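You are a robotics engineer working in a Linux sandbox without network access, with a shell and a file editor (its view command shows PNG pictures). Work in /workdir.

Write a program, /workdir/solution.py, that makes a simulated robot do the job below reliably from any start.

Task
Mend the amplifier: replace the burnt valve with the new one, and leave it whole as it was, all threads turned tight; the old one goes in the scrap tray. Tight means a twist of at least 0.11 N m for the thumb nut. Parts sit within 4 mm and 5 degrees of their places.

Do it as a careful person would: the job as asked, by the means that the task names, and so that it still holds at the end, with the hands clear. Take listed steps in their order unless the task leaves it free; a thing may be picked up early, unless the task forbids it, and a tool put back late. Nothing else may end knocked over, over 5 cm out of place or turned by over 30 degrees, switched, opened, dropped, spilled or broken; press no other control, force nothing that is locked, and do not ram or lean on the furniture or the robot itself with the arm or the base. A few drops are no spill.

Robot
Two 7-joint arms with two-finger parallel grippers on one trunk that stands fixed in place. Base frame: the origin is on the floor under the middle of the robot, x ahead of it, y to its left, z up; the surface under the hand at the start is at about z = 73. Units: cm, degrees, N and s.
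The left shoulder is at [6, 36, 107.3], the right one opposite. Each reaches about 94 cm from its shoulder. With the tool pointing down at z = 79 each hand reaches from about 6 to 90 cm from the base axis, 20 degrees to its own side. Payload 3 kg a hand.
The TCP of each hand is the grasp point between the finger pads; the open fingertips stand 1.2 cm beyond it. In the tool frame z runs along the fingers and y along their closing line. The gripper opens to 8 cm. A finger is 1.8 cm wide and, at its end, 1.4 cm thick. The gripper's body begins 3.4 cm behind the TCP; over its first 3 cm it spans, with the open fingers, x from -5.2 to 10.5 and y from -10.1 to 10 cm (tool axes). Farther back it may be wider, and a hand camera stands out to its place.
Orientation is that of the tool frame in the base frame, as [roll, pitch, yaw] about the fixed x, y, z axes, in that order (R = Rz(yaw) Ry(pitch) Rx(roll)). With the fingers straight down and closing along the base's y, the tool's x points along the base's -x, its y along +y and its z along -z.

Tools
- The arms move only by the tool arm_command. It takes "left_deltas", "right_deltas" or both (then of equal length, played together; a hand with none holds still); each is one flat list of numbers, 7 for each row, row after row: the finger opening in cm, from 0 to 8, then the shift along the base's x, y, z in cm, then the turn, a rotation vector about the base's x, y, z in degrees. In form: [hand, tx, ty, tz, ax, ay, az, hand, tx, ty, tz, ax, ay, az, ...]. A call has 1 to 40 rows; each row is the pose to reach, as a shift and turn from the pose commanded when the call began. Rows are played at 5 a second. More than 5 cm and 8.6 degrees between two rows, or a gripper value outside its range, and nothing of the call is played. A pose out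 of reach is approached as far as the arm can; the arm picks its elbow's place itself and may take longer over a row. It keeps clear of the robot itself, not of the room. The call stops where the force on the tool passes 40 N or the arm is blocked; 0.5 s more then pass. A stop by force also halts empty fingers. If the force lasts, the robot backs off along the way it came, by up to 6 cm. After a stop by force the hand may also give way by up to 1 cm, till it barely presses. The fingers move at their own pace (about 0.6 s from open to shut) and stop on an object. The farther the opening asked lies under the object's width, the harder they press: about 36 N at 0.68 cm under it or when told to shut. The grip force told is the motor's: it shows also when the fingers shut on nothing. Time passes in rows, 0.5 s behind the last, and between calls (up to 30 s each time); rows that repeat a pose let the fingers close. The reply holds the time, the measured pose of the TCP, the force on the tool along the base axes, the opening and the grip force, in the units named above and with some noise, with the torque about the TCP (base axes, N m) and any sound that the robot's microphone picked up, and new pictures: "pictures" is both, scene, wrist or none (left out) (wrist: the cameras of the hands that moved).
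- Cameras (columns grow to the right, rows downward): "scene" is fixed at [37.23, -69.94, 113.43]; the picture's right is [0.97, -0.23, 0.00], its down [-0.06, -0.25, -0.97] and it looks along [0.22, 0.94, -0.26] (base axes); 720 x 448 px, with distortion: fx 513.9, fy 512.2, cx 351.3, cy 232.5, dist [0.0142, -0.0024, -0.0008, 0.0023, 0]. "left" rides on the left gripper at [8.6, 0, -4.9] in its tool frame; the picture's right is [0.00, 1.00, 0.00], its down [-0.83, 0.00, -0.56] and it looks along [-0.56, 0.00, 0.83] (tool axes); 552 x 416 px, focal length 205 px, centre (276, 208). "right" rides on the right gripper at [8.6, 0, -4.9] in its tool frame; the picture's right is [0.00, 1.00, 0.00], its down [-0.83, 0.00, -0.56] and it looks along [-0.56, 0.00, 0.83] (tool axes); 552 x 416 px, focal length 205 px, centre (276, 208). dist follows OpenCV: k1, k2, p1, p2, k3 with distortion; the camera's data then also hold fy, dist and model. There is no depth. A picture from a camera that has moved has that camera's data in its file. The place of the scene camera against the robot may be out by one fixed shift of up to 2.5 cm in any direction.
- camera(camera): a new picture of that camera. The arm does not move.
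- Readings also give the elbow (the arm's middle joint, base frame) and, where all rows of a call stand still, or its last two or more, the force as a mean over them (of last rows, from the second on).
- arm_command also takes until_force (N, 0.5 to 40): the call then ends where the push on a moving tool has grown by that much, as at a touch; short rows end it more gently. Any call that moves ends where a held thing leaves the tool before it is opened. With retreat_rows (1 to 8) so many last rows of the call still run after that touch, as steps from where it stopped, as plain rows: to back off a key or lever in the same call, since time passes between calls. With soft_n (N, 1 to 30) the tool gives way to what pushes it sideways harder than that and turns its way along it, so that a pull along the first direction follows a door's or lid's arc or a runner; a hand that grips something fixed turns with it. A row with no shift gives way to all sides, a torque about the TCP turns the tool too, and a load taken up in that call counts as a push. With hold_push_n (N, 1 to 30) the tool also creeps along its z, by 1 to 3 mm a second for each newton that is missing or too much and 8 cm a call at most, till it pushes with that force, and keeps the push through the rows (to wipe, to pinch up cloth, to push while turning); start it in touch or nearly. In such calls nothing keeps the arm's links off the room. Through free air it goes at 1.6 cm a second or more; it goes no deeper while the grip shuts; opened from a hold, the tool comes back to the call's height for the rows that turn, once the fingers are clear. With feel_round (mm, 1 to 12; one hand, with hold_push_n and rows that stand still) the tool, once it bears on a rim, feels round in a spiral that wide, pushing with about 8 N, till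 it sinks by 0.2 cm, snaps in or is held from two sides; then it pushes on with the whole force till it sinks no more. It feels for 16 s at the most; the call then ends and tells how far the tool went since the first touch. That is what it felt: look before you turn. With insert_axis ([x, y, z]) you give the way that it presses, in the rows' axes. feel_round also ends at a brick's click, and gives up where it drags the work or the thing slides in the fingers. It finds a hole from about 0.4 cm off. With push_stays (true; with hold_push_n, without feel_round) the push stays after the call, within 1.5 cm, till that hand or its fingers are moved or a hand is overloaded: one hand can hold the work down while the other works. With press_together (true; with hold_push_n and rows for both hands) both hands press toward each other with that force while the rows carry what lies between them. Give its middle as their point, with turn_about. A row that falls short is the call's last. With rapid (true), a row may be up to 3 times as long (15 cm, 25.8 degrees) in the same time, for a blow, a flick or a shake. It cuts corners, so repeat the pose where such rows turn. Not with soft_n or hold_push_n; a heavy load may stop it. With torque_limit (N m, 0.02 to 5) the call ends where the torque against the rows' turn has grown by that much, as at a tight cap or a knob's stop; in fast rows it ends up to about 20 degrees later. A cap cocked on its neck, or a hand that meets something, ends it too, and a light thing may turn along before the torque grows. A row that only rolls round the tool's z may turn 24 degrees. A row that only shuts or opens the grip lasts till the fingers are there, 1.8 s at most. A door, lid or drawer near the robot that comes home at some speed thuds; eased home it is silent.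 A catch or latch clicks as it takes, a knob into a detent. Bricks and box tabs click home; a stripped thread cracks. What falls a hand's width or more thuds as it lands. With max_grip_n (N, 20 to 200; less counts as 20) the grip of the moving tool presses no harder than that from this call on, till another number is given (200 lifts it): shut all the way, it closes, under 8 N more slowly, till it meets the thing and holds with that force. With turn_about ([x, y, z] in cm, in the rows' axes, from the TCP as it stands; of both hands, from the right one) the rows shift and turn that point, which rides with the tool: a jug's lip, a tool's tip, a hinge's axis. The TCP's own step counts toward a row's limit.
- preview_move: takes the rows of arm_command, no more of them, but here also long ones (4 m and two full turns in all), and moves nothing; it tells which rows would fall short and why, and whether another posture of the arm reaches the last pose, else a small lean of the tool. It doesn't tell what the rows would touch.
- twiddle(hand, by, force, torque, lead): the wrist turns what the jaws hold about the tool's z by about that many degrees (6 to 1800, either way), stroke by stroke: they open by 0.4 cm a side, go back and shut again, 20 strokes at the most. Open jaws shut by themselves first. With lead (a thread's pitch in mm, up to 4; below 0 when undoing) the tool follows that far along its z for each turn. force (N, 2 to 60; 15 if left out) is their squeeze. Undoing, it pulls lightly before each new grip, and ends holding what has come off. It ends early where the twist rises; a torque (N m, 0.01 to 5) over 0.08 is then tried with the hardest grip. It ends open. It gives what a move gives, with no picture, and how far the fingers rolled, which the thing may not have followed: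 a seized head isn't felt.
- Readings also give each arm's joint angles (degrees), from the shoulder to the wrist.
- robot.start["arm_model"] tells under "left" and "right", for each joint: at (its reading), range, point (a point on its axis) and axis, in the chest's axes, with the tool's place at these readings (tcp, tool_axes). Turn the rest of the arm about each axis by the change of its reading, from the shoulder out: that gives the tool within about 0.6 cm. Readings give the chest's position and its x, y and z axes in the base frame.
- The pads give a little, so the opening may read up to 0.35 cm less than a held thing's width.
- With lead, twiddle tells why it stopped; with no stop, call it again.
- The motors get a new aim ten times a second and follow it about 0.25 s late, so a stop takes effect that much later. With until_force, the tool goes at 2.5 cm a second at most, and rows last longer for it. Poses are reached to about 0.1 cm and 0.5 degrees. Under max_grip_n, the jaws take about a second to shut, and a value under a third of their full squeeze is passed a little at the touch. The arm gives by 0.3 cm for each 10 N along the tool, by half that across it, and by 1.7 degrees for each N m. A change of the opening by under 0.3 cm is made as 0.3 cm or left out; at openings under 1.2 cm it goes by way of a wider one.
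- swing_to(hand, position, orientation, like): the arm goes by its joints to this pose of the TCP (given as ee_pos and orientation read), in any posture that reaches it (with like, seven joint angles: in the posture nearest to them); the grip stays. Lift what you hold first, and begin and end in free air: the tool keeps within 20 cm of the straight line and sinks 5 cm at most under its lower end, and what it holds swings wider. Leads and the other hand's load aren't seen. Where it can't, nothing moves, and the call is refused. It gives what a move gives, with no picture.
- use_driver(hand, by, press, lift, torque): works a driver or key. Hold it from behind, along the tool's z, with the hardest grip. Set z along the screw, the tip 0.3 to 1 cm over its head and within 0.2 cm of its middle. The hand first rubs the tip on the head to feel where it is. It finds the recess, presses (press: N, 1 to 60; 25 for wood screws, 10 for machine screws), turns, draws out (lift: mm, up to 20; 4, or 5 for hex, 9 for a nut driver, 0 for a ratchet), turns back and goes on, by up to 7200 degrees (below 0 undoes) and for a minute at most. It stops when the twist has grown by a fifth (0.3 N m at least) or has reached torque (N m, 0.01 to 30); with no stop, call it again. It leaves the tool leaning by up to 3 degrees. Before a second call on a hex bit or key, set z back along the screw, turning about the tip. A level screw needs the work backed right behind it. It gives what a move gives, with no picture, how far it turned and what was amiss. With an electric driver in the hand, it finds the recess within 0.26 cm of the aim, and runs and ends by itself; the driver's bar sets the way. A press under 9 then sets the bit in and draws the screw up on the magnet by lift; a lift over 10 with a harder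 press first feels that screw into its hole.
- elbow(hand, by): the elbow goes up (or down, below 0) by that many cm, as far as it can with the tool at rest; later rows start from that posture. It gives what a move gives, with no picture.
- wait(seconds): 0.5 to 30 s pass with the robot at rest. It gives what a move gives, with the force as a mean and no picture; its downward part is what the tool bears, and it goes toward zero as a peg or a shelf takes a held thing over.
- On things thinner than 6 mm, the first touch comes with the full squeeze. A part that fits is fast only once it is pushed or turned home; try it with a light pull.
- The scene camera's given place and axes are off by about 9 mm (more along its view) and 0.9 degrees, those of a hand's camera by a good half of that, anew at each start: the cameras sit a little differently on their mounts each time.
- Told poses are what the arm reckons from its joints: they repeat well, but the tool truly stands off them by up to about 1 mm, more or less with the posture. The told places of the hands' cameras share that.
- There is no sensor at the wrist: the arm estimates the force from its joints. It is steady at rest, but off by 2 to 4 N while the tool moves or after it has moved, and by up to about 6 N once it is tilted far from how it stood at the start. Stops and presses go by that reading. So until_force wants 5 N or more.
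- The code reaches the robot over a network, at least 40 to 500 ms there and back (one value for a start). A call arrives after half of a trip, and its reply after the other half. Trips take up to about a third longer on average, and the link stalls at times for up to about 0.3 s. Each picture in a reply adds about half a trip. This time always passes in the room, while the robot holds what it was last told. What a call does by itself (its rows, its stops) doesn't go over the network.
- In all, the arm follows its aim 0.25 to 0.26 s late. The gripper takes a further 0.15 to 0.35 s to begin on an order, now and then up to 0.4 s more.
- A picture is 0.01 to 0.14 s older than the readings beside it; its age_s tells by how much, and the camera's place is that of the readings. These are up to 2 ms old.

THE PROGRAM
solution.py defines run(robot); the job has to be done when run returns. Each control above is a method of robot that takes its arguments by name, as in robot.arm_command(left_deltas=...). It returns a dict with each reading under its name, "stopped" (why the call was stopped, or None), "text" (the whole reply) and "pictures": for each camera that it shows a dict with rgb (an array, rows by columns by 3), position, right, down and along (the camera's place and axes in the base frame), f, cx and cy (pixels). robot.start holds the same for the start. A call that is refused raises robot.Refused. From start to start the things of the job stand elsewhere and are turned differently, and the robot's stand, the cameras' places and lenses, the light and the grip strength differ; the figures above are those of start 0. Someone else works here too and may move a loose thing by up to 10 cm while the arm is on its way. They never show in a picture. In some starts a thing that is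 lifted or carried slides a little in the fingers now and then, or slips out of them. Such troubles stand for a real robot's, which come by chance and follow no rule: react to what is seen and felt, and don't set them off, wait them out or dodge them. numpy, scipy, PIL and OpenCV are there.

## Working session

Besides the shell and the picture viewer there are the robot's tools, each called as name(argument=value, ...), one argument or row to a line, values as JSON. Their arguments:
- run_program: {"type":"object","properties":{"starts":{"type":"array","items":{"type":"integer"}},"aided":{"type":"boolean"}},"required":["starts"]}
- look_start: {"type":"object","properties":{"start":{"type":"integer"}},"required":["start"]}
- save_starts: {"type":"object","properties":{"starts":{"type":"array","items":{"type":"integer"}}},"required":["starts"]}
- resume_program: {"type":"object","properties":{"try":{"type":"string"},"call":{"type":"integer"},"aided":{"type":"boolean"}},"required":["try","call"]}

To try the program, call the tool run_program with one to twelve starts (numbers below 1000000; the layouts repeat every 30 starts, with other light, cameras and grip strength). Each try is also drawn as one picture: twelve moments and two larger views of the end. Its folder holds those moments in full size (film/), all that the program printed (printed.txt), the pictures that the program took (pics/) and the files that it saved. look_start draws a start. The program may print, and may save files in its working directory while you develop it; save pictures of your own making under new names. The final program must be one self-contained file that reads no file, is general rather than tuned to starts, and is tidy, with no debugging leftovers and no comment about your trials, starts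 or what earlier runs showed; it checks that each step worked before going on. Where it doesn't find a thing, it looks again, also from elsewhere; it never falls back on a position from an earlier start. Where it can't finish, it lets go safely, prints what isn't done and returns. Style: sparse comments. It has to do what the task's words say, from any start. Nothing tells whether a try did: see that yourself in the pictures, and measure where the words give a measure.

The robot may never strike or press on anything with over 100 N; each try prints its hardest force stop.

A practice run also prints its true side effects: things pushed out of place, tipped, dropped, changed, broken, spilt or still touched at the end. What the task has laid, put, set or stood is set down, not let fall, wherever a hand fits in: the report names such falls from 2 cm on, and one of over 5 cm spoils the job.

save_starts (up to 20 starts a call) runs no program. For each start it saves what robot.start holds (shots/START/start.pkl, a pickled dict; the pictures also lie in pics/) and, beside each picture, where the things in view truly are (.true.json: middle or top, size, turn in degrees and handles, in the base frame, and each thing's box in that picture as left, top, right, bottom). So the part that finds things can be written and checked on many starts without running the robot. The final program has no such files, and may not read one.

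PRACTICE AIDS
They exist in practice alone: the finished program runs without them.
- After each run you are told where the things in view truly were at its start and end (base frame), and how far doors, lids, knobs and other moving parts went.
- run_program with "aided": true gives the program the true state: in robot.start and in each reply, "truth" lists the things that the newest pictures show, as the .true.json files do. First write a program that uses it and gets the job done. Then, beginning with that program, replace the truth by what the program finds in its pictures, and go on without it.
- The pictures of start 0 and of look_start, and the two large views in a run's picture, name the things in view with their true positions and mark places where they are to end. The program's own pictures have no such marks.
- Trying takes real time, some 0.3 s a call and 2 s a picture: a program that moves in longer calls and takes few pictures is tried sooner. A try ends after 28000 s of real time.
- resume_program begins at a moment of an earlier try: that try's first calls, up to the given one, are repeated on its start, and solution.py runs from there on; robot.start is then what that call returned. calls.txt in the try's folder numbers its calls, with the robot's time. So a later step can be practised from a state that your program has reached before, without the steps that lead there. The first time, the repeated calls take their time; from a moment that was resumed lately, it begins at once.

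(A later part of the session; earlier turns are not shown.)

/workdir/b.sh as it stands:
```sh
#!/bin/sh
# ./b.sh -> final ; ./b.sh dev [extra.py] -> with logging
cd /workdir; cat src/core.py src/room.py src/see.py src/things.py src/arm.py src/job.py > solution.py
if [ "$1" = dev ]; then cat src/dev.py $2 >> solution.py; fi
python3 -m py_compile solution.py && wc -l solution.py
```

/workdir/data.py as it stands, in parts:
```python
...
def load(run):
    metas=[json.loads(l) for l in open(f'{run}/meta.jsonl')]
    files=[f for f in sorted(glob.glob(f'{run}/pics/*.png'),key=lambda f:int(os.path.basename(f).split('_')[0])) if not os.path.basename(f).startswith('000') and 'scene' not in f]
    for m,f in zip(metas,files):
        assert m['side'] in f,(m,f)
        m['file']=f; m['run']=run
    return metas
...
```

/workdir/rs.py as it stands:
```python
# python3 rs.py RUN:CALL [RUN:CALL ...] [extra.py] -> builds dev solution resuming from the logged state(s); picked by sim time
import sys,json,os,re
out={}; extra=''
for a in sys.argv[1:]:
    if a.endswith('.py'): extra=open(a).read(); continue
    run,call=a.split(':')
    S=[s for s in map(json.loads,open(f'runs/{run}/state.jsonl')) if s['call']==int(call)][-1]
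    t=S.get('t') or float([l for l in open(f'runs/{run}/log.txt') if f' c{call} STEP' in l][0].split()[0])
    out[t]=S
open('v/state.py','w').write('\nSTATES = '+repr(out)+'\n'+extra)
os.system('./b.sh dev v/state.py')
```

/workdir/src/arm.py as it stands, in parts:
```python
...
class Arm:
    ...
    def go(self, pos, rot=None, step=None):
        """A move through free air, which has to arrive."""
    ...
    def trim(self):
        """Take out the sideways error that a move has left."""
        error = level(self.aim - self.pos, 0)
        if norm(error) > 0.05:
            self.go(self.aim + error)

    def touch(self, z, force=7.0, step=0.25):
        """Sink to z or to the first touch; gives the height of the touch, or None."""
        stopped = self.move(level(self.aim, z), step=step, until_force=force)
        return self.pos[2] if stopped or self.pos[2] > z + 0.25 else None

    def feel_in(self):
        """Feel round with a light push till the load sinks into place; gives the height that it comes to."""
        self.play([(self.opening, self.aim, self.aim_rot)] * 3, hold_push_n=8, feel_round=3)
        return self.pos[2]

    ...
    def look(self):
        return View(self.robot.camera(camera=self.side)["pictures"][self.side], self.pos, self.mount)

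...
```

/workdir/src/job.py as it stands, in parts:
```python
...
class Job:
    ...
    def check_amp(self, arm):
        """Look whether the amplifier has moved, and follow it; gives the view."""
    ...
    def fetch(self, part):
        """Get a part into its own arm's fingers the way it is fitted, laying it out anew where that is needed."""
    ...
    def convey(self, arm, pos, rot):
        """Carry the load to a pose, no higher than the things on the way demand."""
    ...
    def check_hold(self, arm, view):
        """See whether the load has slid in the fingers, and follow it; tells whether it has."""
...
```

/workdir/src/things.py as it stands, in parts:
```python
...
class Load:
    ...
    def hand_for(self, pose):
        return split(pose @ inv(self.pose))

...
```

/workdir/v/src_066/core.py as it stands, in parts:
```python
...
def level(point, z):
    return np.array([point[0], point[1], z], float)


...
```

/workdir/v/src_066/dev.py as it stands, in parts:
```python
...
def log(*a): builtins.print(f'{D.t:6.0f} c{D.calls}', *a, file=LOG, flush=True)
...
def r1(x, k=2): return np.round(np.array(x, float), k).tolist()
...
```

resume_program(
  try="069_start1032",
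  call=318,
  aided=true,
)

```text
start 1032: the program ran to its end; ended at 864 s after 57 calls; force stops 0; side effects: none; picture: runs/073_start1032/film.png
truly, at the start (base frame, cm): valve cage middle [58.6, 9.0, 85.5], turned -90.0 degrees; valve middle [58.6, 10.2, 83.3], turned -90.0 degrees; valve middle [42.4, 9.7, 74.5], turned -147.0 degrees; thumb nut middle [55.8, 17.8, 89.5], turned -90.0 degrees; thumb nut middle [61.4, 17.8, 89.5], turned -90.0 degrees; thumb nut middle [55.8, 0.2, 89.5], turned -90.0 degrees; thumb nut middle [61.4, 0.2, 89.5], turned -90.0 degrees; burnt valve middle [58.6, 4.4, 83.3], turned -90.0 degrees; scrap top [68.3, -14.0, 73.4], turned -90.0 degrees; valve amp middle [61.2, 9.0, 81.4], turned -90.0 degrees; valve holder middle [55.3, -12.5, 73.9], turned -90.0 degrees
truly, at the end (base frame, cm): valve cage middle [58.6, 9.1, 85.5], turned -90.0 degrees; valve middle [58.6, 10.2, 83.3], turned -90.0 degrees; valve middle [58.6, 4.4, 83.3], turned -172.0 degrees; thumb nut middle [46.5, 25.4, 73.6], turned -81.0 degrees; thumb nut middle [47.6, 31.5, 73.6], turned -81.0 degrees; thumb nut middle [41.9, -13.5, 73.6], turned -88.0 degrees; thumb nut middle [47.6, -13.4, 73.6], turned -79.0 degrees; burnt valve middle [68.5, -13.8, 74.9], turned 0.0 degrees; scrap top [68.3, -14.0, 73.4], turned -90.0 degrees; saddle box middle [52.1, 55.0, 73.8], turned -94.0 degrees; open-coil pickup middle [56.8, -34.5, 74.2], turned -87.0 degrees; jack box middle [59.7, 54.8, 73.9], turned -87.0 degrees; pick tin middle [52.3, 64.5, 73.8], turned -85.0 degrees; covered pickup middle [56.8, -27.3, 74.2], turned -94.0 degrees; guitar body middle [65.7, -63.0, 77.0], turned -90.0 degrees; pin box middle [59.9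, 64.2, 73.8], turned -96.0 degrees
truly, parts that move: brown parts box right side turns from 90 (shut) to 0 (open) degrees: 0 at the start, 0 to 0 on the way, 0 at the end; brown parts box right back ear turns from 90 (shut) to 0 (open) degrees: 0 at the start, 0 to 0 on the way, 0 at the end; brown parts box right front ear turns from 90 (shut) to 0 (open) degrees: -0 at the start, -0 to -0 on the way, -0 at the end
864 Not done: turn a thumb nut tight; turn a thumb nut tight; turn a thumb nut tight; turn a thumb nut tight
```

```bash
cd /workdir && cat runs/073_start1032/log.txt | cut -c1-170 | head -20; grep -c feel_in runs/073_start1032/solution.py
```

```text
   762 c318 STEP 10 valve damper
   767 c321   #1 check_amp [-0.04, 0.02] -0.0 alike 0.75
   770 c323   #2 find left DAMPER [43.1, 48.52, 74.5] yaw -0.2 share 1.00 | err [0.1, -0.08] z 73.7 yaw 0.0 tilt 0
   770 c324    preview every row is in reach ['every row is in reach', 'pictures', 'stopped', 'text', 'truth']
   774 c327   #3 again DAMPER [43.08, 48.54, 74.5] yaw -0.3 share 1.00 | err [0.08, -0.06] z 73.7 yaw 0.0 tilt 0
   776 c329   #4 again DAMPER [43.09, 48.56, 74.5] yaw -0.3 share 1.00 | err [0.09, -0.04] z 73.7 yaw 0.0 tilt 0
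   782 c332   grip left valve damper 3.94 43.8 [43.05, 48.52, 74.47] handy
   790 c336   #5 hold  pose [0.0, 0.0, -0.1] 0.0 now ([-0.06, 0.01, -0.01], 0.1) | true [0.02, -0.02, 0.75] tilt 0
   798 c339    stop left [58.66, 7.26, 88.01] touch
   801 c342   #6 again DAMPER [58.68, 7.24, 88.0] yaw -89.9 share 0.95 | err [-0.02, -0.06] z 87.3 yaw -90.0 tilt 0
   801 c342 STEP 11 valve cage
   806 c345   #7 check_amp [-0.02, 0.02] -0.2 alike 0.72
   806 c345   #7 again DAMPER [58.72, 7.27, 88.0] yaw -89.8 share 0.99 | err [0.02, -0.03] z 87.3 yaw -90.0 tilt 0
   809 c347   #8 find left CAGE [59.17, 38.01, 82.7] yaw -44.9 share 0.99 | err [-0.03, 0.01] z 79.3 yaw -45.0 tilt 0
   809 c348    preview every row is in reach 
   813 c351   #9 again CAGE [59.19, 38.0, 82.7] yaw -44.9 share 0.99 | err [-0.01, 0.0] z 79.3 yaw -45.0 tilt 0
   814 c353   #10 again CAGE [59.14, 38.03, 82.7] yaw -45.0 share 0.92 | err [-0.06, 0.03] z 79.3 yaw -45.0 tilt 0
   820 c356   grip left valve cage 0.92 44.4 [59.24, 37.98, 85.17] handy
   828 c360   #11 hold  pose [0.0, 0.0, 2.5] 0.0 now ([0.05, -0.0, 2.5], 0.0) | true [0.08, 0.04, 5.85] tilt 0
   843 c365    stop left [58.66, 9.0, 91.37] touch
3
```

```bash
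cd /workdir && cat > e28.py <<'EOF'

def experiment(robot):
    j = Job(robot); part = j.damper
    j.check_amp(part.arm)
    arm, home = j.fetch(part), part.home()
    pos, rot = arm.load.hand_for(home.pose)
    j.convey(arm, level(pos, 91 + pos[2] - home.floor), rot)
    j.check_hold(arm, arm.look())
    pos, rot = arm.load.hand_for(home.pose)
    arm.go(level(pos, arm.aim[2]), rot); arm.trim()
    log('pos', r1(pos))
    for off in [(0, 0), (.1, 0), (-.1, 0), (0, .1), (0, -.1), (.1, .1), (-.1, .1), (.1, -.1), (-.1, -.1), (.18, 0), (-.18, 0), (0, .18), (0, -.18), (.15, .15), (-.15, .15), (.15, -.15), (-.15, -.15), (.25, 0), (0, .25), (0, 0)]:
        arm.go(level(pos + [*off, 0], arm.aim[2])); arm.trim()
        t = arm.touch(pos[2] - 0.7); f = None
        if t and 0.3 < t - pos[2] < 0.7:
            f = arm.feel_in()
        log('OFF', off, 'touch', t and round(t - pos[2], 2), 'feel', f and round(f - pos[2], 2), r1(arm.pos - pos), arm.gap)
        arm.go(level(arm.aim, pos[2] + 2.0))
    j.check_hold(arm, arm.look())
EOF
python3 rs.py 069_start1032:318 e28.py
```

```text
2059 solution.py
```

resume_program(
  try="069_start1032",
  call=318,
  aided=true,
)

```text
start 1032: the program ran to its end; ended at 938 s after 100 calls; force stops 0; side effects: va damper is still touched; picture: runs/074_start1032/film.png
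truly, at the start (base frame, cm): valve cage middle [58.6, 9.0, 85.5], turned -90.0 degrees; valve middle [58.6, 10.2, 83.3], turned -90.0 degrees; valve middle [42.4, 9.7, 74.5], turned -147.0 degrees; thumb nut middle [55.8, 17.8, 89.5], turned -90.0 degrees; thumb nut middle [61.4, 17.8, 89.5], turned -90.0 degrees; thumb nut middle [55.8, 0.2, 89.5], turned -90.0 degrees; thumb nut middle [61.4, 0.2, 89.5], turned -90.0 degrees; burnt valve middle [58.6, 4.4, 83.3], turned -90.0 degrees; scrap top [68.3, -14.0, 73.4], turned -90.0 degrees; valve amp middle [61.2, 9.0, 81.4], turned -90.0 degrees; valve holder middle [55.3, -12.5, 73.9], turned -90.0 degrees
truly, at the end (base frame, cm): valve damper middle [58.6, 7.4, 89.2], turned -90.0 degrees; valve cage middle [59.2, 38.0, 79.3], turned -45.0 degrees; valve middle [58.6, 10.2, 83.3], turned -90.0 degrees; valve middle [58.6, 4.4, 83.3], turned -172.0 degrees; thumb nut middle [46.5, 25.4, 73.6], turned -81.0 degrees; thumb nut middle [47.6, 31.5, 73.6], turned -81.0 degrees; thumb nut middle [41.9, -13.5, 73.6], turned -88.0 degrees; thumb nut middle [47.6, -13.4, 73.6], turned -79.0 degrees; burnt valve middle [68.5, -13.8, 74.9], turned 0.0 degrees; scrap top [68.3, -14.0, 73.4], turned -90.0 degrees; valve amp middle [61.1, 9.0, 81.4], turned -90.0 degrees; valve holder middle [55.3, -12.5, 73.9], turned -90.0 degrees; scrap tray middle [68.3, -14.0, 74.6], turned -90.0 degrees; leaflet middle [89.7, 9.5, 86.3], turned -99.0 degrees; open-coil pickup middle [56.8, -34.5, 74.2], turned -87.0 degrees; covered pickup middle [56.8, -27.3, 74.2], turned -94.0 degrees
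truly, parts that move: brown parts box right side turns from 90 (shut) to 0 (open) degrees: 0 at the start, 0 to 0 on the way, 0 at the end; brown parts box right back ear turns from 90 (shut) to 0 (open) degrees: 0 at the start, 0 to 0 on the way, 0 at the end; brown parts box right front ear turns from 90 (shut) to 0 (open) degrees: -0 at the start, -0 to -0 on the way, -0 at the end
```

```bash
cd /workdir; grep -v "   stop" runs/074_start1032/log.txt | cut -c1-170 | head -50
```

```text
   767 c321   #1 check_amp [-0.06, 0.02] -0.2 alike 0.75
   770 c323   #2 find left DAMPER [43.06, 48.55, 74.5] yaw -0.2 share 1.00 | err [0.06, -0.05] z 73.7 yaw 0.0 tilt 0
   770 c324    preview every row is in reach ['every row is in reach', 'pictures', 'stopped', 'text', 'truth']
   774 c327   #3 again DAMPER [43.07, 48.56, 74.5] yaw -0.3 share 1.00 | err [0.07, -0.04] z 73.7 yaw 0.0 tilt 0
   776 c329   #4 again DAMPER [43.09, 48.55, 74.5] yaw -0.4 share 1.00 | err [0.09, -0.05] z 73.7 yaw 0.0 tilt 0
   781 c331   grip left valve damper 3.94 43.4 [43.09, 48.62, 74.41] handy
   789 c335   #5 hold  pose [0.0, 0.0, -0.1] 0.0 now ([0.01, 0.01, -0.06], 0.1) | true [0.11, 0.03, 0.7] tilt 0
   792 c337 pos [58.61, 7.28, 87.9]
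   799 c340 OFF (0, 0) touch 0.05 feel None [0.03, -0.11, 0.05] 3.94
   805 c344 OFF (0.1, 0) touch 0.06 feel None [0.06, 0.0, 0.06] 3.94
   811 c348 OFF (-0.1, 0) touch 0.05 feel None [-0.04, -0.04, 0.05] 3.94
   817 c352 OFF (0, 0.1) touch 0.04 feel None [0.05, 0.05, 0.04] 3.94
   823 c356 OFF (0, -0.1) touch 0.03 feel None [0.03, -0.14, 0.03] 3.94
   829 c360 OFF (0.1, 0.1) touch 0.05 feel None [0.05, 0.02, 0.05] 3.94
   835 c364 OFF (-0.1, 0.1) touch 0.03 feel None [-0.13, 0.06, 0.03] 3.94
   841 c368 OFF (0.1, -0.1) touch 0.03 feel None [0.07, -0.09, 0.03] 3.94
   846 c371 OFF (-0.1, -0.1) touch 0.02 feel None [0.02, -0.13, 0.02] 3.94
   859 c376 OFF (0.18, 0) touch 0.56 feel 0.03 [-0.16, -0.17, 0.03] 3.94
   864 c379 OFF (-0.18, 0) touch 0.02 feel None [-0.12, -0.06, 0.02] 3.94
   870 c383 OFF (0, 0.18) touch 0.03 feel None [-0.02, 0.06, 0.03] 3.94
   876 c387 OFF (0, -0.18) touch 0.03 feel None [-0.0, -0.17, 0.03] 3.94
   881 c390 OFF (0.15, 0.15) touch 0.04 feel None [0.07, 0.05, 0.04] 3.94
   887 c394 OFF (-0.15, 0.15) touch 0.03 feel None [-0.15, 0.05, 0.03] 3.94
   904 c399 OFF (0.15, -0.15) touch 0.43 feel 0.03 [-0.17, -0.09, 0.03] 3.94
   910 c403 OFF (-0.15, -0.15) touch 0.03 feel None [-0.08, -0.15, 0.03] 3.94
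   917 c407 OFF (0.25, 0) touch 0.6 feel 0.0 [0.05, -0.03, 0.0] 3.94
   930 c412 OFF (0, 0.25) touch 0.43 feel 0.02 [-0.18, -0.13, 0.02] 3.94
   936 c416 OFF (0, 0) touch 0.03 feel None [0.03, 0.05, 0.03] 3.94
   937 c418   #6 hold  pose [0.0, 0.0, -0.1] 0.0 now ([0.01, 0.01, -0.09], -0.1) | true [0.12, 0.01, 0.66] tilt 1
   937 c418 END cpu 2
```

```bash
cd /workdir && cat src/see.py
```

```text
# Pictures

def ramp(value, low, high):
    return np.clip((value - low) / (high - low), 0, 1)


def camera_axes(picture):
    return np.array([picture[name] for name in ("right", "down", "along")], float)


def balanced(rgb):
    """The picture with the camera's colour cast taken out, judged by the green of the bench."""
    for least, most, spread in ((0.09, 0.35, 0.42), (0.1, 0.45, 0.25)):
        red, green, blue = cv2.split(np.log(rgb + 1))
        tint = green - (red + blue) / 2
        bench = (tint > least) & (tint < most) & (np.abs(red - blue + 0.11) < spread)
        if bench.mean() > 0.05:
            rgb = rgb * np.float32([104, 132, 116]) / np.median(rgb[bench], 0)
    return rgb


class View:
    """A hand camera's picture, sorted into colour classes."""

    def __init__(self, picture, tcp, mount):
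        self.picture, self.tcp = picture, tcp
        self.remount(mount)
        self.rgb = rgb = balanced(cv2.GaussianBlur(picture["rgb"].astype(np.float32), (0, 0), 0.6))
        hue, sat, val = cv2.split(cv2.cvtColor(rgb, cv2.COLOR_RGB2HSV))

        def hues(low, high, soft):
            return ramp(np.abs(wrap(hue - (low + high) / 2)), (high - low) / 2 + soft, (high - low) / 2)

        warm, chroma = (rgb[..., 0] + 4) / (rgb[..., 1] + 4), sat * val
        grey = ramp(rgb[..., 1] - rgb[..., 0], 0.13 * val + 3, 0.07 * val + 2) * ramp(sat, 0.4, 0.25)
        glare = hues(25, 60, 8) * ramp(sat, 0.08, 0.16) * ramp(np.maximum(val, picture["rgb"].max(2)), 190, 220)
        wood = self.wide(hues(24, 37.5, 2.5) * ramp(sat, 0.28, 0.34))
        self.classes = {
            "bench": (hues(115 - 33 * ramp(val, 100, 70), 170, 12) * ramp(sat, 0.09, 0.14)
                      * ramp(chroma, 8, 14) * ramp(chroma, 56, 46)),
            "brass": np.maximum(glare, hues(40, 60, 5) * ramp(sat, 0.28, 0.42) * ramp(val, 45, 100)),
            "olive": np.maximum(glare, hues(37, 68, 8) * ramp(sat, 0.2, 0.55) * ramp(val, 20, 50)),
            "orange": hues(18, 34, 5) * ramp(sat, 0.55, 0.65) * ramp(val, 60, 90),
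            "red": hues(-8, 12, 6) * ramp(sat, 0.3, 0.42) * ramp(val, 50, 80),
            "blue": hues(200, 230, 10) * ramp(sat, 0.25, 0.35),
            "brown": ramp(warm, 0.95, 1.08) * ramp(val, 130, 95) * ramp(chroma, 55, 40),
            "dark": ramp(val, 115, 85) * np.maximum(grey, ramp(val, 45, 30)),
            "grey": grey * ramp(val, 45, 70),
            "light": grey * ramp(val, 90, 130),
        }
        self.classes["other"] = 1 - self.classes["bench"]
        self.classes["nut"] = self.classes["olive"] * (1 - 0.7 * wood)
        ridges = cv2.morphologyEx(val, cv2.MORPH_TOPHAT, np.ones((17, 17)))
        self.classes["thin"] = self.classes["grey"] * ramp(ridges, 15, 50)
        self.classes["black"] = np.maximum(self.classes["dark"], self.classes["brown"])
        self.limits = np.array(rgb.shape[1::-1]) - 1

    def wide(self, image):
        """The image without those patches that are no larger than a nut on the bench."""
        _, labels, stats, _ = cv2.connectedComponentsWithStats(np.uint8(image > 0.3))
        areas = stats[:, cv2.CC_STAT_AREA] * ((self.origin[2] - BENCH) / self.picture["f"]) ** 2
        return image * (areas[labels] > 7)

    def remount(self, mount):
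        """Place the camera by its mounting: its lever from the TCP and the error of its axes."""
        axes = camera_axes(self.picture)
        self.origin = self.tcp + mount[:3] @ axes
        self.axes = Rotation.from_rotvec(mount[3:], degrees=True).as_matrix() @ axes

    def project(self, points):
        q = (points - self.origin) @ self.axes.T
        centre = self.picture["cx"] - 0.5, self.picture["cy"] - 0.5
        return q[..., :2] / np.maximum(q[..., 2:], 0.5) * self.picture["f"] + centre

    def inside(self, pixels, margin=2):
        return ((pixels >= margin) & (pixels <= self.limits - margin)).all(-1)

    def cut_off(self, points):
        """Disregard the picture from these points down."""
        self.limits[1] = self.project(points)[:, 1].min()
        return self

    def in_line(self, centres, points, radius):
        """Which of the centres lie in a line of sight with one of the points."""
        rays = (centres - self.origin) / norm(centres - self.origin, axis=1, keepdims=True)
        misses = [norm(np.cross(rays, point - self.origin), axis=1) for point in points]
        return np.min(misses + [np.full(len(rays), np.inf)], 0) < radius

    def covers(self, body, points):
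        """Which of the points lie within the body's outline."""
        mask, hull = np.zeros(self.rgb.shape[:2]), np.int32(cv2.convexHull(np.float32(self.project(body))).round())
        cv2.fillConvexPoly(mask, hull, 1)
        return self.sample(cv2.polylines(mask, [hull], True, 1, 5), self.project(points)) > 0.5

    def sample(self, image, pixels):
        flat = pixels.reshape(-1, 2).astype(np.float32)
        rows = np.resize(flat, (len(flat) // 1024 + 1, 1024, 2))
        out = cv2.remap(np.float32(image), rows, None, cv2.INTER_LINEAR)
        return out.reshape(-1, *image.shape[2:])[:len(flat)].reshape(pixels.shape[:-1] + image.shape[2:])

    def shows(self, name, points):
        return self.sample(self.classes[name], self.project(points))


def likeness(view, marks, centres, yaw):
    """How well the marks (class, weight, points) of a thing match the view, at most 1, for each centre."""
    total = sum(weight * view.shows(name, centres[:, None] + points @ spin(UP, yaw).T).mean(1)
                for name, weight, points in marks)
    return total / sum(weight for _, weight, _ in marks if weight > 0)


def search(view, marks, centre, radius, step, yaws, allowed=None):
    """The best matching place around a centre, and its likeness."""
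    centre, turn = np.array(centre, float), abs(yaws[1] - yaws[0]) if len(yaws) > 1 else 0
    for _ in range(3):
        spread = step * np.arange(-np.ceil(radius / step), np.ceil(radius / step) + 1)
        centres = centre + grid(spread, spread, [0])
        if allowed:
            centres, allowed = centres[allowed(centres)], None
            if not len(centres):
                return Place(centre), 0.0
        scores = np.array([likeness(view, marks, centres, yaw) for yaw in yaws])
        i, j = np.unravel_index(scores.argmax(), scores.shape)
        centre, yaw = centres[j], yaws[i]
        radius, step, turn = step, step / 2.5, turn / 2.5
        yaws = yaw + turn * np.arange(-2, 3) if turn else [yaw]
    return Place(centre, yaw), float(scores.max())


def outline(view, pieces):
    """Samples along the pieces' outlines: the piece, two point numbers and a share between them."""
    samples, first = [], 0
    for k, piece in enumerate(pieces):
        pixels = view.project(piece)
        hull = cv2.convexHull(np.float32(pixels), returnPoints=False)[:, 0]
        for a, b in zip(hull, np.roll(hull, -1)):
            n = int(min(norm(pixels[b] - pixels[a]), 400) / 4) + 1
            samples += [(k, first + a, first + b, (j + 0.5) / n) for j in range(n)]
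        first += len(piece)
    samples = np.array(samples)
    return (*samples[:, :3].astype(int).T, samples[:, 3:])


def colour_edges(view, pixels, colours):
    """Where along each row of pixels its colour class ends, and how clearly."""
    profile = np.zeros(pixels.shape[:2])
    for colour in set(colours) - {""}:
        profile[colours == colour] = view.sample(view.classes[colour], pixels[colours == colour])
    inner = np.cumsum(profile - 0.5, 1)
    best = inner.argmax(1)
    peak = inner.max(1)
    return best, ramp(np.minimum(peak, peak - inner[:, -1]), 1, 5)


def sharp_edges(view, pixels):
    """Where along each row of pixels the picture changes most, and how clearly."""
    profile = view.sample(view.rgb, pixels)
    change = norm(profile[:, :-12] - profile[:, 12:], axis=2)
    best = change.argmax(1)
    return best + 6, ramp(change.max(1), 6, 25) * (best > 0) * (best < change.shape[1] - 1)


def fit(view, shape, start, leeway, colours=(), sharp=True):
    """Adjust the numbers of shape(numbers) till its outlines lie on edges; also gives the share that does."""
    numbers = start = np.array(start, float)
    scale = view.picture["f"] / norm(np.vstack(shape(start)).mean(0) - view.origin)
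    stages = [(2 + cm * scale, True) for cm in (0.8, 0.6, 0.4) if colours] + [(2.75, False), (2.25, False)] * sharp
    for reach, by_colour in stages:
        piece, a, b, share = outline(view, shape(numbers))
        pixels = view.project(np.vstack(shape(numbers)))
        side = pixels[b] - pixels[a]
        spots = pixels[a] + share * side
        normals = side[:, ::-1] * [1, -1] / (norm(side, axis=1, keepdims=True) + 1e-9)
        offsets = np.arange(-reach, reach + 0.01, 0.125)
        across = spots[:, None] + offsets[:, None] * normals[:, None]
        best, clear = colour_edges(view, across, np.array(colours)[piece]) if by_colour else sharp_edges(view, across)
        seen = view.inside(spots, reach)
        edges, weight = spots + offsets[best, None] * normals, clear * seen

        def misses(trial):
            pixels = view.project(np.vstack(shape(trial)))
            off = ((pixels[a] + share * (pixels[b] - pixels[a]) - edges) * normals).sum(1)
            return np.concatenate([weight * off, 0.3 * (trial - start) / leeway])

        loss = "soft_l1" if by_colour else "cauchy"
        solved = least_squares(misses, numbers, loss=loss, f_scale=reach / 5, x_scale=leeway)
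        numbers = solved.x
    return numbers, float((weight * (np.abs(solved.fun[:len(a)]) < 0.4 * reach)).sum() / max(seen.sum(), 8))


class Patch:
    """The part of a view that shows a small brass thing, to be compared with drawings of it."""
    SIZE = 48

    def __init__(self, view, centre):
        pixels = view.project(centre + np.vstack([circle(1.45, 0), circle(1.0, -1, 1)]))
        self.view, self.corner, self.scale = view, pixels.min(0), self.SIZE / np.ptp(pixels, axis=0)
        pixels = self.corner + grid(range(self.SIZE), range(self.SIZE), [0])[:, 1::-1] / self.scale
        metal, light = view.sample(view.classes["nut"], pixels), np.log(view.sample(view.rgb.max(2), pixels) + 8)
        light = np.clip(light - np.median(light[metal >= min(0.5, metal.max())]), -1.2, 0.5)
        body = cv2.morphologyEx(metal.reshape(self.SIZE, -1), cv2.MORPH_CLOSE, np.ones((13, 13))).ravel()
        self.features = np.array([metal, 1.3 * light * np.minimum(body, view.sample(view.classes["other"], pixels))])
        self.features -= self.features.mean(1, keepdims=True)

    def agreement(self, faces):
        """The share of the patch's variation that is explained by giving each visible face one colour."""
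        drawing = np.zeros((self.SIZE, self.SIZE), np.uint8)
        for k in np.argsort([0.001 * k - norm(face.mean(0) - self.view.origin) for k, face in enumerate(faces)]):
            hull = cv2.convexHull(np.float32((self.view.project(faces[k]) - self.corner) * self.scale))
            cv2.fillConvexPoly(drawing, np.int32(16 * hull), int(k) + 1, shift=4)
        sums = np.array([np.bincount(drawing.ravel(), feature) for feature in self.features])
        return (sums ** 2 / np.maximum(np.bincount(drawing.ravel()), 1)).sum() / ((self.features ** 2).sum() + 1e-9)
```

```bash
cd /workdir && cat src/things.py
```

```text
# The things of the job

STUDS, STUD_END = corners(2.8, 8.8, 0), circle(0.24, 88.75, 89.87)
SOCKETS = (-4.6, 1.2)
CHASSIS_MARKS = [("blue", 0.5, grid((-4, -1, 2, 5), (-11.6, 11.6), [CHASSIS])),
                 ("bench", -0.6, grid((-5, 0, 5), (-11, 0, 11), [CHASSIS]))]
CAGED_AMP = CHASSIS_MARKS + [("dark", 0.7, grid((-3, -2, 2, 3), (-6, -3, 0, 3, 6), [PLATE]))]
WHOLE_AMP = CAGED_AMP + [("brass", 1, around(STUDS, circle(0.5, 90.2, n=5)))]
OPEN_AMP = CHASSIS_MARKS + [("blue", 0.5, grid((-4.8, -3.8), np.linspace(-11, 11, 8), [CHASSIS])),
                            ("blue", -0.5, grid((-4, -1, 2, 5), (-13.6, 13.6), [CHASSIS])),
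                            ("blue", -0.3, grid([-6.8], np.linspace(-11, 11, 8), [CHASSIS]))]
VALVE_CAP = np.vstack([circle(radius, 0) for radius in (0.3, 0.6, 0.9)])
VALVE_FOOT = grid([-1.2], (-0.7, 0, 0.7), (80.6, 81.3, 82))
LYING = spin(Y, 90)

SHARE = attrgetter("share")
Grasp = namedtuple("Grasp", "pose opening width cost handy turn askew weak", defaults=(0, False, np.eye(3), 0, False))


def stud_marks(nuts, caged):
    """The marks of the four studs, each with its nut or bare."""
    inner, outer = [], []
    for nut in nuts:
        stud = level(nut.seat, 0)
        if nut.fitted:
            inner.append(stud + circle(0.8, 89.5, 90.2, n=12))
            outer.append(stud + circle(1.25, 89.5, 90.2, n=12))
        else:
            inner.append(stud + circle(0.18, 88.9, 89.35, 89.8, n=8))
            outer.append(stud + np.vstack([circle(0.42, 89.4, 89.9, n=8), circle(0.15, 90.15, n=8)]))
        if not caged:
            inner.append(stud + circle(0.3, 83, 85, 87, 88.4, n=8))
            outer.append(stud + circle(0.65, 83, 85, 87, 88.4, n=8))
    return [("olive", 1, np.vstack(inner)), ("olive", -0.5, np.vstack(outer))]


def tray_block(place):
    return Block(place, (-6.25, 6.25), (-4.25, 4.25), 76.2)


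def cage_block(place):
    return Block(place, (-10, 10), (-4, 4), 85.7)


def tray_walls(place, thick):
    return ([Block(place, (-6 - thick, 6 + thick), (side * 3.95, side * (3.95 + thick)), 76.2) for side in (1, -1)]
            + [Block(place, (side * 5.95, side * (5.95 + thick)), (-4, 4), 76.2) for side in (1, -1)])


def nut_pixel(view, top):
    """Where the view shows the middle of a nut's top that is expected near this point, or None."""
    if not view.inside(view.project(top), 15):
        return None
    place, alike = search(view, NUT.marks, top - 0.425 * UP, 2.4, 0.2, [0])
    found, share = fit(view, lambda n: [level(n, top[2]) + circle(n[2], 0)], [*place.xy, 1], np.array([0.5, 0.5, 0.1]))
    return view.project(level(found, top[2])) if alike > 0.5 and share > 0.75 else None


class Look(namedtuple("Look", "height marks pieces grasps colours tilt period step sharp least slack",
                      defaults=(None, (), np.eye(3), 180, 0.8, True, (0.6, 0.4), None))):
    """How a thing looks in one way of resting, with its origin `height` above the support."""

    def pose(self, place, floor):
        return place.pose(floor + self.height) @ frame(0, self.tilt)

    def outlines(self, pose):
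        return [carry(pose, piece) for piece in self.pieces]

    def refine(self, view, place, floor):
        numbers, share = fit(view, lambda n: self.outlines(self.pose(Place(n, n[2]), floor)), [*place.xy, place.yaw],
                             np.array([0.5, 0.5, 4.0]), self.colours, self.sharp)
        return Sighting(self, Place(numbers, numbers[2] if self.period else 0), floor, share)

    def spot(self, view, centre, radius, floor=BENCH, allowed=None):
        """A sighting within a radius of a centre, or None."""
        centre, yaws, refused = level(centre, floor + self.height), np.arange(0, self.period or 1, 10.0), []

        def open_to(centres):
            ok = allowed(centres) if allowed else np.ones(len(centres), bool)
            for xy in refused:
                ok &= norm(centres[:, :2] - xy, axis=1) > 2
            return ok

        for _ in range(3):
            place, alike = search(view, self.marks, centre, radius, self.step, yaws, open_to)
            if alike < self.least[0]:
                break
            seen = self.refine(view, place, floor) if self.pieces else Sighting(self, place, floor, alike)
            if seen.share > self.least[1] and apart(seen.place.xy, place.xy) < 2:
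                return seen
            refused.append(place.xy)
        return None

    def again(self, view, seen):
        here = seen.place.pose(seen.pos[2])
        marks = [(name, weight, points[view.inside(view.project(carry(here, points)))])
                 for name, weight, points in self.marks]
        place, alike = search(view, [mark for mark in marks if len(mark[2])] or self.marks, seen.pos, 0.8, self.step,
                              seen.place.yaw + np.array([-5, 0, 5] if self.period else [0]))
        if alike < self.least[0]:
            return None
        fits = (self.refine(view, start, seen.floor) for start in (place, seen.place))
        good = (new for new in fits if new.share > 0.75 * self.least[1] and not differ(new.pose, seen.pose, 1.0, 15))
        return max(good, key=SHARE, default=None)

    def held(self, view, pose):
        """The pose of the thing near the one expected between the fingers, or None."""
        def shifted(n):
            return start @ frame(n[:3], Rotation.from_rotvec(n[3:], degrees=True).as_matrix())

        best, most = None, 0.45
        for dx, dz, tilt in sorted(product((0, -0.3, 0.3, -0.6, 0.6), (0, -0.3, -0.6, 0.3), (0, -12, 12)), key=norm):
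            start = frame(dz * UP) @ pose @ frame(dx * X, spin(Y, tilt))
            numbers, share = fit(view, lambda n: self.outlines(shifted(n)), np.zeros(6),
                                 np.array([0.5, 0.1, 0.5, 1, 5, 1]), self.colours)
            if share > most:
                best, most = shifted(numbers), share
            if most > 0.72:
                break
        return best


class CageLook(Look):
    def held(self, view, pose):
        """The held cage's pose, from where the foot of its handle stands out from the dark plate."""
        way = np.sign((view.origin - pose[:3, 3]) @ pose[:3, 0])
        xs = np.arange(6.5, 1.0, -0.02)
        line = view.sample(view.rgb.mean(2), view.project(carry(pose, grid(way * xs, (-0.15, 0, 0.15), [0]))))
        line = line.reshape(len(xs), -1).mean(1)
        rise = line[6:] - line[:-6]
        first = np.argmax(rise > 0.4 * rise.max())
        foot = xs[3 + first + rise[first:first + 8].argmax()]
        return pose @ frame(way * (foot - 3.95) * X) if rise.max() > 20 else None


class NutLook(Look):
    def again(self, view, seen):
        """A nut that glare, shade or a neighbour hides is taken to be there, unless bare bench shows in its place."""
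        bare = view.shows("bench", carry(seen.pose, 0.6 * NUT_BODY)).mean() > 0.5
        return None if bare else self.pieces and super().again(view, seen) or seen


class TrayLook(Look):
    def again(self, view, seen):
        """From close above, the hand's shadow hides much of the tray's outline."""
        return Look.again(self._replace(least=(0.4, 0.25)), view, seen)


class Sighting(namedtuple("Sighting", "look place floor share")):
    @property
    def pose(self):
        return self.look.pose(self.place, self.floor)

    @property
    def pos(self):
        return self.pose[:3, 3]

    def again(self, view):
        """The same thing as another view shows it, or None if it has gone from here."""
        return self.look.again(view, self)

    def hand_pose(self, grasp):
        return self.place.pose(self.floor) @ grasp.pose


def shows_nut(view, centre):
    """Whether there is a brass thing here that is not just the corner of something larger."""
    inner, ring = (np.log(view.sample(view.rgb, view.project(centre + points)) + 10)
                   for points in (circle(0.55, 0, n=10), circle(2.0, 0)))
    same_colour = (np.abs(ring[:, None] - inner).max(2) < 0.12).sum(1) > 2
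    return same_colour.mean() < 0.06 and search(view, ANY_NUT.marks, centre, 0.3, 0.3, [0])[1] > 0.75


def triangulate(views, rough):
    """A nut's sighting in the first view, moved along its line of sight if the other views show it there."""
    origin, floors = views[0].origin, np.append(np.arange(BENCH, PLATE + 1, 0.1), rough.floor)
    centres = origin + np.outer((floors + rough.look.height - origin[2]) / (rough.pos - origin)[2], rough.pos - origin)
    scores = np.mean([likeness(view, rough.look.marks, centres, 0) for view in views[1:]], 0)
    if scores[-1] > scores.max() - 0.25:
        return rough
    best = scores > scores.max() - 0.1
    floor = np.median(floors[best])
    floor = next((known for known in (BENCH, HOLDER, CHASSIS, PLATE) if abs(floor - known) < 0.7), floor)
    return Sighting(rough.look, Place(centres[np.abs(floors - floor).argmin()]), floor, scores.max())


def resting_nut(views, rough):
    """The way of resting and the place that explain a nut's views best."""
    patches = [Patch(view, rough.pos) for view in views]

    def sighting(look, n):
        pose = look.pose(Place(n, n[2]), rough.floor)
        faces = [carry(pose, face) for face in NUT_FACES]
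        return Sighting(look, Place(n, n[2]), rough.floor, np.mean([patch.agreement(faces) for patch in patches]))

    def climb(look, yaw):
        ways = np.diag([1, 1, 70.0])[:3 if look.period else 2]
        best = sighting(look, [*rough.place.xy, yaw])
        for step in np.repeat((0.2, 0.1, 0.05), 3):
            here = np.array([*best.place.xy, best.place.yaw])
            best = max(best, *(sighting(look, here + step * way) for way in (*ways, *-ways)), key=SHARE)
        return best

    return max((climb(look, yaw) for look in RESTING_NUTS for yaw in range(0, look.period or 1, 45)), key=SHARE)


def pinch(height, yaw, flip, lean, roll=0):
    """The hand, leaning about its closing line, with a small thing at this height well between its pads."""
    inward = spin(Y, lean) @ [-0.7, 0, 0.7] if lean else UP
    corner = spin(Y, lean) @ [0.9 * bool(lean), 0, -1.2]
    pos = 0.05 * abs(roll) * UP - inward * (height - 0.12) / inward[2] - corner
    return frame(height * UP, spin(UP, yaw) @ spin(X, roll)) @ frame(pos, spin(Y, lean) @ upright(flip))


def rescue_grasps(height):
    """Pinches from any side that get a nut out of a corner or from far away."""
    ways = product(range(0, 360, 15), (0, 180), (0, 12, 25, 48), (0, -10, 10))
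    return [Grasp(pinch(height, yaw, flip, lean, roll), 3.0 if lean > 12 else 2.6, 1.3,
                  0.7 + 0.004 * lean + 0.03 * abs(roll), askew=0.7)
            for yaw, flip, lean, roll in ways if (lean or not flip) and not (roll and lean > 12)]


def nut_grasps():
    from_above = [Grasp(frame(1.42 * UP, upright(yaw)), 3.0, 1.88, handy=True) for yaw in range(0, 360, 15)]
    return from_above + rescue_grasps(0.875)


def tipping_grasps(height, turn, yaws=(0,)):
    """Leaning pinches from which the wrist turns a nut's top upward."""
    return [Grasp(pinch(height, yaw, flip, share * turn), 3.0, 1.88, turn=spin(spin(UP, yaw) @ Y, -turn))
            for yaw, (flip, share) in product(yaws, ((0, 0.66), (180, 0.34)))] + rescue_grasps(height)


def bar_grasps(z, opening, width, offsets):
    return [Grasp(frame([dx, 0, z], upright(flip)), opening, width, 0.3 * bool(dx or flip), not (dx or flip))
            for dx, flip in product(offsets, (0, 180))]


def valve_grasps():
    """The grasp by the base, then skewed, leaning and fingertip grasps for tight corners."""
    grasps, skews, depths = [], sorted(range(-40, 41, 10), key=abs), ((0, 0), (-12, 0.7), (12, 0.7), (0, 1.58))
    for along, flip, skew, (roll, back) in product((-2.1, -1, 0, 1, 2, 3), (0, 180), skews, depths):
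        handy = not grasps
        rot = spin(UP, skew) @ spin(X, roll) @ upright(flip)
        askew = (3.3 + 1.8 * abs(np.sin(np.radians(skew)))) / np.cos(np.radians(skew)) - 3.3
        cost = 0.3 * (not handy) + 0.004 * abs(skew) + 0.02 * abs(along) + 0.3 * back ** 2
        pose = frame([along, 0, 1.55] - back * rot[:, 2], rot)
        grasps.append(Grasp(pose, 4.3 + askew, 2.6 if back > 1 else 3.05, cost, handy, askew=askew, weak=back > 1))
    return grasps


NUT_BODY = np.vstack([circle(0.98, -0.425, 0.425), circle(0.58, -0.875)])
NUT_FACES = [circle(0.98, -0.425, 0.425), circle(0.55, -0.875, -0.425), circle(0.98, 0.425), circle(0.98, -0.425),
             circle(0.55, -0.875), circle(0.25, 0.425), circle(0.25, -0.875)]
NUT = NutLook(0.875, [("brass", 1, circle(0.62, 0.425, n=8)), ("brass", -0.6, circle(1.25, 0.425, n=12)),
                      ("brass", -0.15, circle(0, 0.425, n=1))],
              [NUT_BODY, circle(0.24, 0.425), circle(0.98, 0.425)], nut_grasps(),
              period=0, step=0.3, least=(0.4, 0.5), slack=(0.35, 7))
ANY_NUT = NutLook(0.8, [("nut", 1, circle(0.55, 0, n=10)), ("nut", -0.7, circle(1.6, 0, n=12))], [],
                  period=0, step=0.3, least=(0.55, 0))
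RESTING_NUTS = [NUT,
                ANY_NUT._replace(height=0.425, tilt=spin(Y, 180), grasps=tipping_grasps(0.425, 73, range(0, 360, 30))),
                ANY_NUT._replace(height=1.0, tilt=spin(Y, 53), period=360, grasps=tipping_grasps(1.0, 53)),
                ANY_NUT._replace(height=0.98, tilt=spin(Y, 90), period=360, grasps=tipping_grasps(0.98, 70))]

CAGE = CageLook(9.7, [("dark", 1, grid(np.linspace(-9.5, 9.5, 8), (-3.5, -1.8, 1.8, 3.5), [0])),
                      ("dark", -0.5, border(10.6, 4.6, 0)), ("light", 0.2, grid((-3, -1.5, 0, 1.5, 3), [0], [2.9]))],
                [corners(10, 4, 0)], bar_grasps(12.2, 4.0, 0.92, [0]), ("dark",), least=(0.55, 0.35), slack=(0.25, 1.5))
DAMPER = Look(1.5, [("red", 1, grid(np.linspace(-4.6, 4.6, 6), (-1.6, 0, 1.6), [0])),
                    ("red", -0.7, border(5.6, 2.6, 0))],
              [corners(5, 2, 0, -1.5)], bar_grasps(1.4, 5.5, 3.94, (0, -2, 2, -4, 4)), ("red",),
              least=(0.7, 0.5), slack=(0.2, 2))
BY_ITS_END = Grasp(frame([4, 0, 0.75], spin(Y, 90) @ upright(0)), 5.5, 3.94, turn=spin(Y, -90))
TRAY = TrayLook(3.2, [("orange", 1, np.vstack([border(5.8, 3.8, 0), border(5.2, 3.2, 0)])),
                      ("orange", -0.5, border(6.9, 4.9, 0))],
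                [np.vstack([corners(6.25, 3.6, 0, -3.1), corners(5.6, 4.25, 0, -3.1)])],
                colours=("orange",), least=(0.4, 0.45))

BESIDE_VALVE = np.vstack([grid((-2.5, -1, 0.5, 2, 3.5), (-2.3, 2.3), [0]), grid((-5.6, 5.6), (-1, 0, 1), [0])])
VALVE = Look(1.55, [("brown", 1, grid((-2.8, -2.1, -1.4), (-1, 0, 1), [0])),
                    ("grey", 1, grid((0.3, 1.2, 2.1, 3), (-0.7, 0, 0.7), [0])), ("bench", 0.7, BESIDE_VALVE)],
             [circle(1.53, -3.2, -1.0), np.vstack([circle(1.17, -1.0, 3.4), circle(0.6, 4.2)])], valve_grasps(),
             ("brown", "other"), LYING, 360, sharp=False, least=(0.7, 0.36))
BURNT = Look(1.55, [("black", 1, grid((-2.8, -1.6, -0.4, 0.8, 2), (-1, 0, 1), [0])),
                    ("light", 0.7, grid((3.5, 3.9), (-0.6, 0, 0.6), [0])), ("bench", 1, BESIDE_VALVE)],
             [np.vstack([circle(1.53, -3.2, -1.0), circle(1.42, 2.8)]),
              np.vstack([circle(1.42, 3.2), circle(1.0, 4.3)])],
             VALVE.grasps, ("black", "light"), LYING, 360, sharp=False, least=(0.76, 0.56))
STANDING_VALVE = Look(4.4, [], [], [Grasp(frame(6.65 * UP, upright(0)), 4.4, 2.9)])

CAGE_BODY = np.vstack([border(10, 4, -9.7), corners(10, 4, 0, -9.7), grid((-6, -2, 2, 6), [0], [-9.7])])
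DAMPER_BODY = np.vstack([border(5, 2, -1.5), corners(5, 2, 0, -1.5)])
VALVE_BODY = np.vstack([circle(1.55, -3.2, -1.0, n=12), circle(1.45, 1.2, 3.5, n=12), circle(0.9, -4.4, 4.4, n=6)])


CAGE_PLATE, BAR = grid((-7, -2, 2, 7), (-2, 2), [0]), 2.5 * UP
HANDLE = np.vstack([BAR + grid(np.linspace(-2.4, 2.4, 5), [0], [0]), grid((-3.3, 3.3), [0], (0.7, 1.6))])


class Box:
    """A box of one colour, with its origin on top, that can be told in any attitude."""

    def __init__(self, half, colour, margins, inside, beyond, *marks, rolls=(0, 90)):
        self.middle, self.corners, self.rolls = -half[2] * UP, corners(*half[:2], 0, -2 * half[2]), rolls
        self.edges, *self.faces = box_edges(np.array(half), self.middle)
        margin = np.resize(margins, (len(self.edges), 1))
        self.marks = [(colour, inside, self.edges - margin * sum(self.faces)), *marks]
        self.outside = colour, beyond, self.edges + (margin + 0.1) * sum(self.faces)

    def likeness(self, view, positions, rots):
        """How well the view shows the box's marks and its outline, for each of many poses."""
        def shows(name, weight, points):
            return weight * view.shows(name, positions[:, None] + points @ rots.transpose(0, 2, 1))

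        eye = np.einsum("nji,nj->ni", rots, view.origin - positions)
        rim = np.not_equal(*(eye @ normals.T > (self.edges * normals).sum(1) for normals in self.faces))
        beyond = (shows(*self.outside) * rim).sum(1) / np.maximum(rim.sum(1), 1)
        return sum(shows(*mark).mean(1) for mark in self.marks) + beyond

    def resting_height(self, turns):
        return BENCH - (self.corners @ turns.as_matrix()[:, 2].T).min(0)

    def locate(self, views, centre, radius, farthest, n=40000):
        """The box's pose and likeness: the best of many guesses, each improved by trial."""
        rng = np.random.default_rng()
        askew, brood = rng.random(n) < 0.5, 1
        rolls, pitches = rng.choice(self.rolls, n) + askew * rng.normal(0, 25, n), askew * rng.normal(0, 35, n)
        turns = Rotation.from_euler("xyz", np.column_stack([rolls, pitches, rng.uniform(0, 360, n)]), degrees=True)
        positions = centre + rng.uniform(-radius, radius, (n, 3)) - turns.apply(self.middle)
        positions[:, 2] = self.resting_height(turns) + askew * rng.uniform(-5, 17, n).clip(0)
        for size in 2.5 * 0.8 ** np.arange(18):
            rots, sunk = turns.as_matrix(), self.resting_height(turns) - 0.3 - positions[:, 2]
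            scores = np.mean([self.likeness(view, positions, rots) for view in views], 0)
            scores -= sunk.clip(0) + (positions[:, 0] - farthest).clip(0)
            best = scores.reshape(-1, brood).argmax(1) + np.arange(0, len(scores), brood)
            best = best[np.argsort(-scores[best])[:int(100 * size) + 5]]
            pose, brood = frame(positions[best[0]], rots[best[0]]), 6000 // len(best)
            parents = np.repeat(best, brood)
            steps = np.tile(np.linspace(0, size, brood), len(best))[:, None] * rng.normal(size=(len(parents), 6))
            positions = positions[parents] + steps[:, :3]
            turns = Rotation.from_rotvec(1.2 / self.corners.max() * steps[:, 3:]) * turns[parents]
        return pose, scores.max()


class TumbledCage(Look):
    BOX = Box((10, 4, 4.85), "dark", 0.3, 0.6, -0.5, ("dark", 0.1, CAGE_PLATE), ("thin", 0.3, HANDLE))
    BOXES = BOX, Box((10, 4, 4.85), "dark", 0.3, 0.6, -0.5, ("dark", 0.22, CAGE_PLATE), rolls=[143])  # upside down
    LEVEL = 0.5, 4

    @classmethod
    def at(cls, pose):
        """The cage in this pose above its place, with pinches all round the bar of its handle."""
        tilt, grasps = pose[:3, :3], []
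        for (lean, opening), side, flip in product(((0, 4), (25, 4), (45, 2.6), (60, 2), (70, 1.9)), (1, -1), (0, 180)):
            hold = pose @ frame(BAR, spin(X, side * lean)) @ frame(0.004 * lean * UP, upright(flip))
            grasps.append(Grasp(hold, opening, 0.92, 0.01 * lean + 1 + hold[2, 2], turn=tilt.T))
        return cls(pose[2, 3], [], [], grasps, tilt=tilt, slack=(1, 5))

    def again(self, view, seen):
        return seen if view.shows("thin", carry(seen.pose, HANDLE)).mean() > 0.3 else None

    def held(self, view, pose):
        """The held cage's pose after it has swung about its bar."""
        poses = np.array([pose @ frame(BAR, spin(X, swing)) @ frame(-BAR) for swing in range(-90, 91, 3)])
        return poses[self.BOX.likeness(view, poses[:, :3, 3], poses[:, :3, :3]).argmax()]


class TumbledDamper(Look):
    BOX = Box((5, 2, 0.75), "red", (0.06, 0.35), 1, -0.8)
    BOXES = [BOX]
    LEVEL = 0.45, 12

    @classmethod
    def at(cls, pose):
        """The damper in this pose above its place: taken across it is laid flat, taken by its faces it is tipped."""
        tilt, grasps = pose[:3, :3], []
        leans = [(0, 0), (0, 180), (20, 0), (20, 180), (-20, 0), (-20, 180), (42, 0), (-42, 180)]
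        for dx, roll, (lean, flip) in product((0, -2, 2, -4, 4), (0, 180, 90, -90), leans):
            across = roll % 180 == 0
            hold = (pose @ frame(cls.BOX.middle + dx * X, spin(X, roll))
                    @ frame((0.9 if across else 1.3) * UP, spin(Y, lean) @ upright(flip)))
            turn = spin(UP, flip) @ spin(X, -roll if across else -0.69 * roll) @ tilt.T
            if hold[2, 2] < -0.55 and (across or not lean):
                grasps.append(Grasp(hold, *((5.8, 3.94) if across else (3.5, 1.45)), 1.2 + hold[2, 2] + 0.03 * abs(dx),
                                    turn=turn, askew=0.5))
        return cls(pose[2, 3], [], [], grasps, tilt=tilt)

    def again(self, view, seen):
        return seen if view.shows("red", carry(seen.pose, self.BOX.marks[0][2])).mean() > 0.3 else None


class Part:
    """A movable thing: the arm that fits it, its seat on the amplifier (x, y, yaw, floor), and where it is."""

    def __init__(self, name, look, body, arm, seat=None, parking=None, yaws=(0, 45, -45, 90, -90, 135, -135, 180),
                 sure=0, lookout=97, tumbled=None):
        self.name, self.look, self.tumbled, self.body, self.arm = name, look, tumbled, body, arm
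        self.seat, self.parking, self.yaws, self.sure, self.lookout = seat, parking, yaws, sure, lookout
        self.fitted, self.yaw = seat is not None, seat[2] if seat else 0.0
        self.near, self.berth, self.tried, self.laid, self.astray = None, None, [], [], False

    def spot(self, view, centre, radius, floor=BENCH, allowed=None):
        seen = self.look.spot(view, centre, radius, floor, allowed)
        if seen and self.look.period == 180:
            seen.place.yaw = self.yaw + wrap(seen.place.yaw - self.yaw, 180)
        return seen

    def spot_anyhow(self, views, centre, radius):
        """A sighting in whatever attitude."""
        guesses = (box.locate(views, centre, radius, self.arm.amp.at(20)[0]) for box in self.tumbled.BOXES)
        pose, alike = max(guesses, key=itemgetter(1))
        pose = pose @ frame(0, spin(UP, 180 * (abs(wrap(heading(pose[:, 0]) - self.yaw)) > 90)))
        place = Place.of(pose)
        level_ones = (Sighting(self.look, place, floor, alike) for floor in (BENCH, self.seat[3]))
        return next((seen for seen in level_ones if not differ(seen.pose, pose, *self.tumbled.LEVEL)),
                    Sighting(self.tumbled.at(inv(place.pose(BENCH)) @ pose), place, BENCH, alike))

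    def home(self):
        (x, y, yaw, floor), amp = self.seat, self.arm.amp
        return Sighting(self.look, Place(amp.at(x, y), amp.yaw + yaw), floor, 1)

    def at_home(self, seen):
        return bool(seen) and not differ(seen.pose, self.home().pose, 0.35, 3.5)


class Load:
    """A part in the fingers: its pose in the tool's frame, and the attitude to lay it down in."""

    def __init__(self, part, look, grasp=None):
        self.part, self.look, self.grasp = part, look, grasp or look.grasps[0]
        self.pose = inv(self.grasp.pose) @ look.pose(Place([0, 0]), 0)
        self.attitude = self.grasp.turn @ look.tilt

    def hand_for(self, pose):
        return split(pose @ inv(self.pose))

    def laid_at(self, place):
        """The part's pose when it is laid on the bench at this place."""
        return place.pose(BENCH - (self.part.body @ self.attitude[2]).min()) @ frame(0, self.attitude)
```

```bash
cd /workdir && ./b.sh && awk 'length>120' solution.py | wc -l && (python3 -m pyflakes solution.py 2>/dev/null || echo "no pyflakes") && grep -n "open(\|truth\|pickle\|import os" solution.py; rm -rf v/src_075 && cp -r src v/src_075 && cp solution.py v/solution_075.py
```

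```text
1900 solution.py
0
no pyflakes
```

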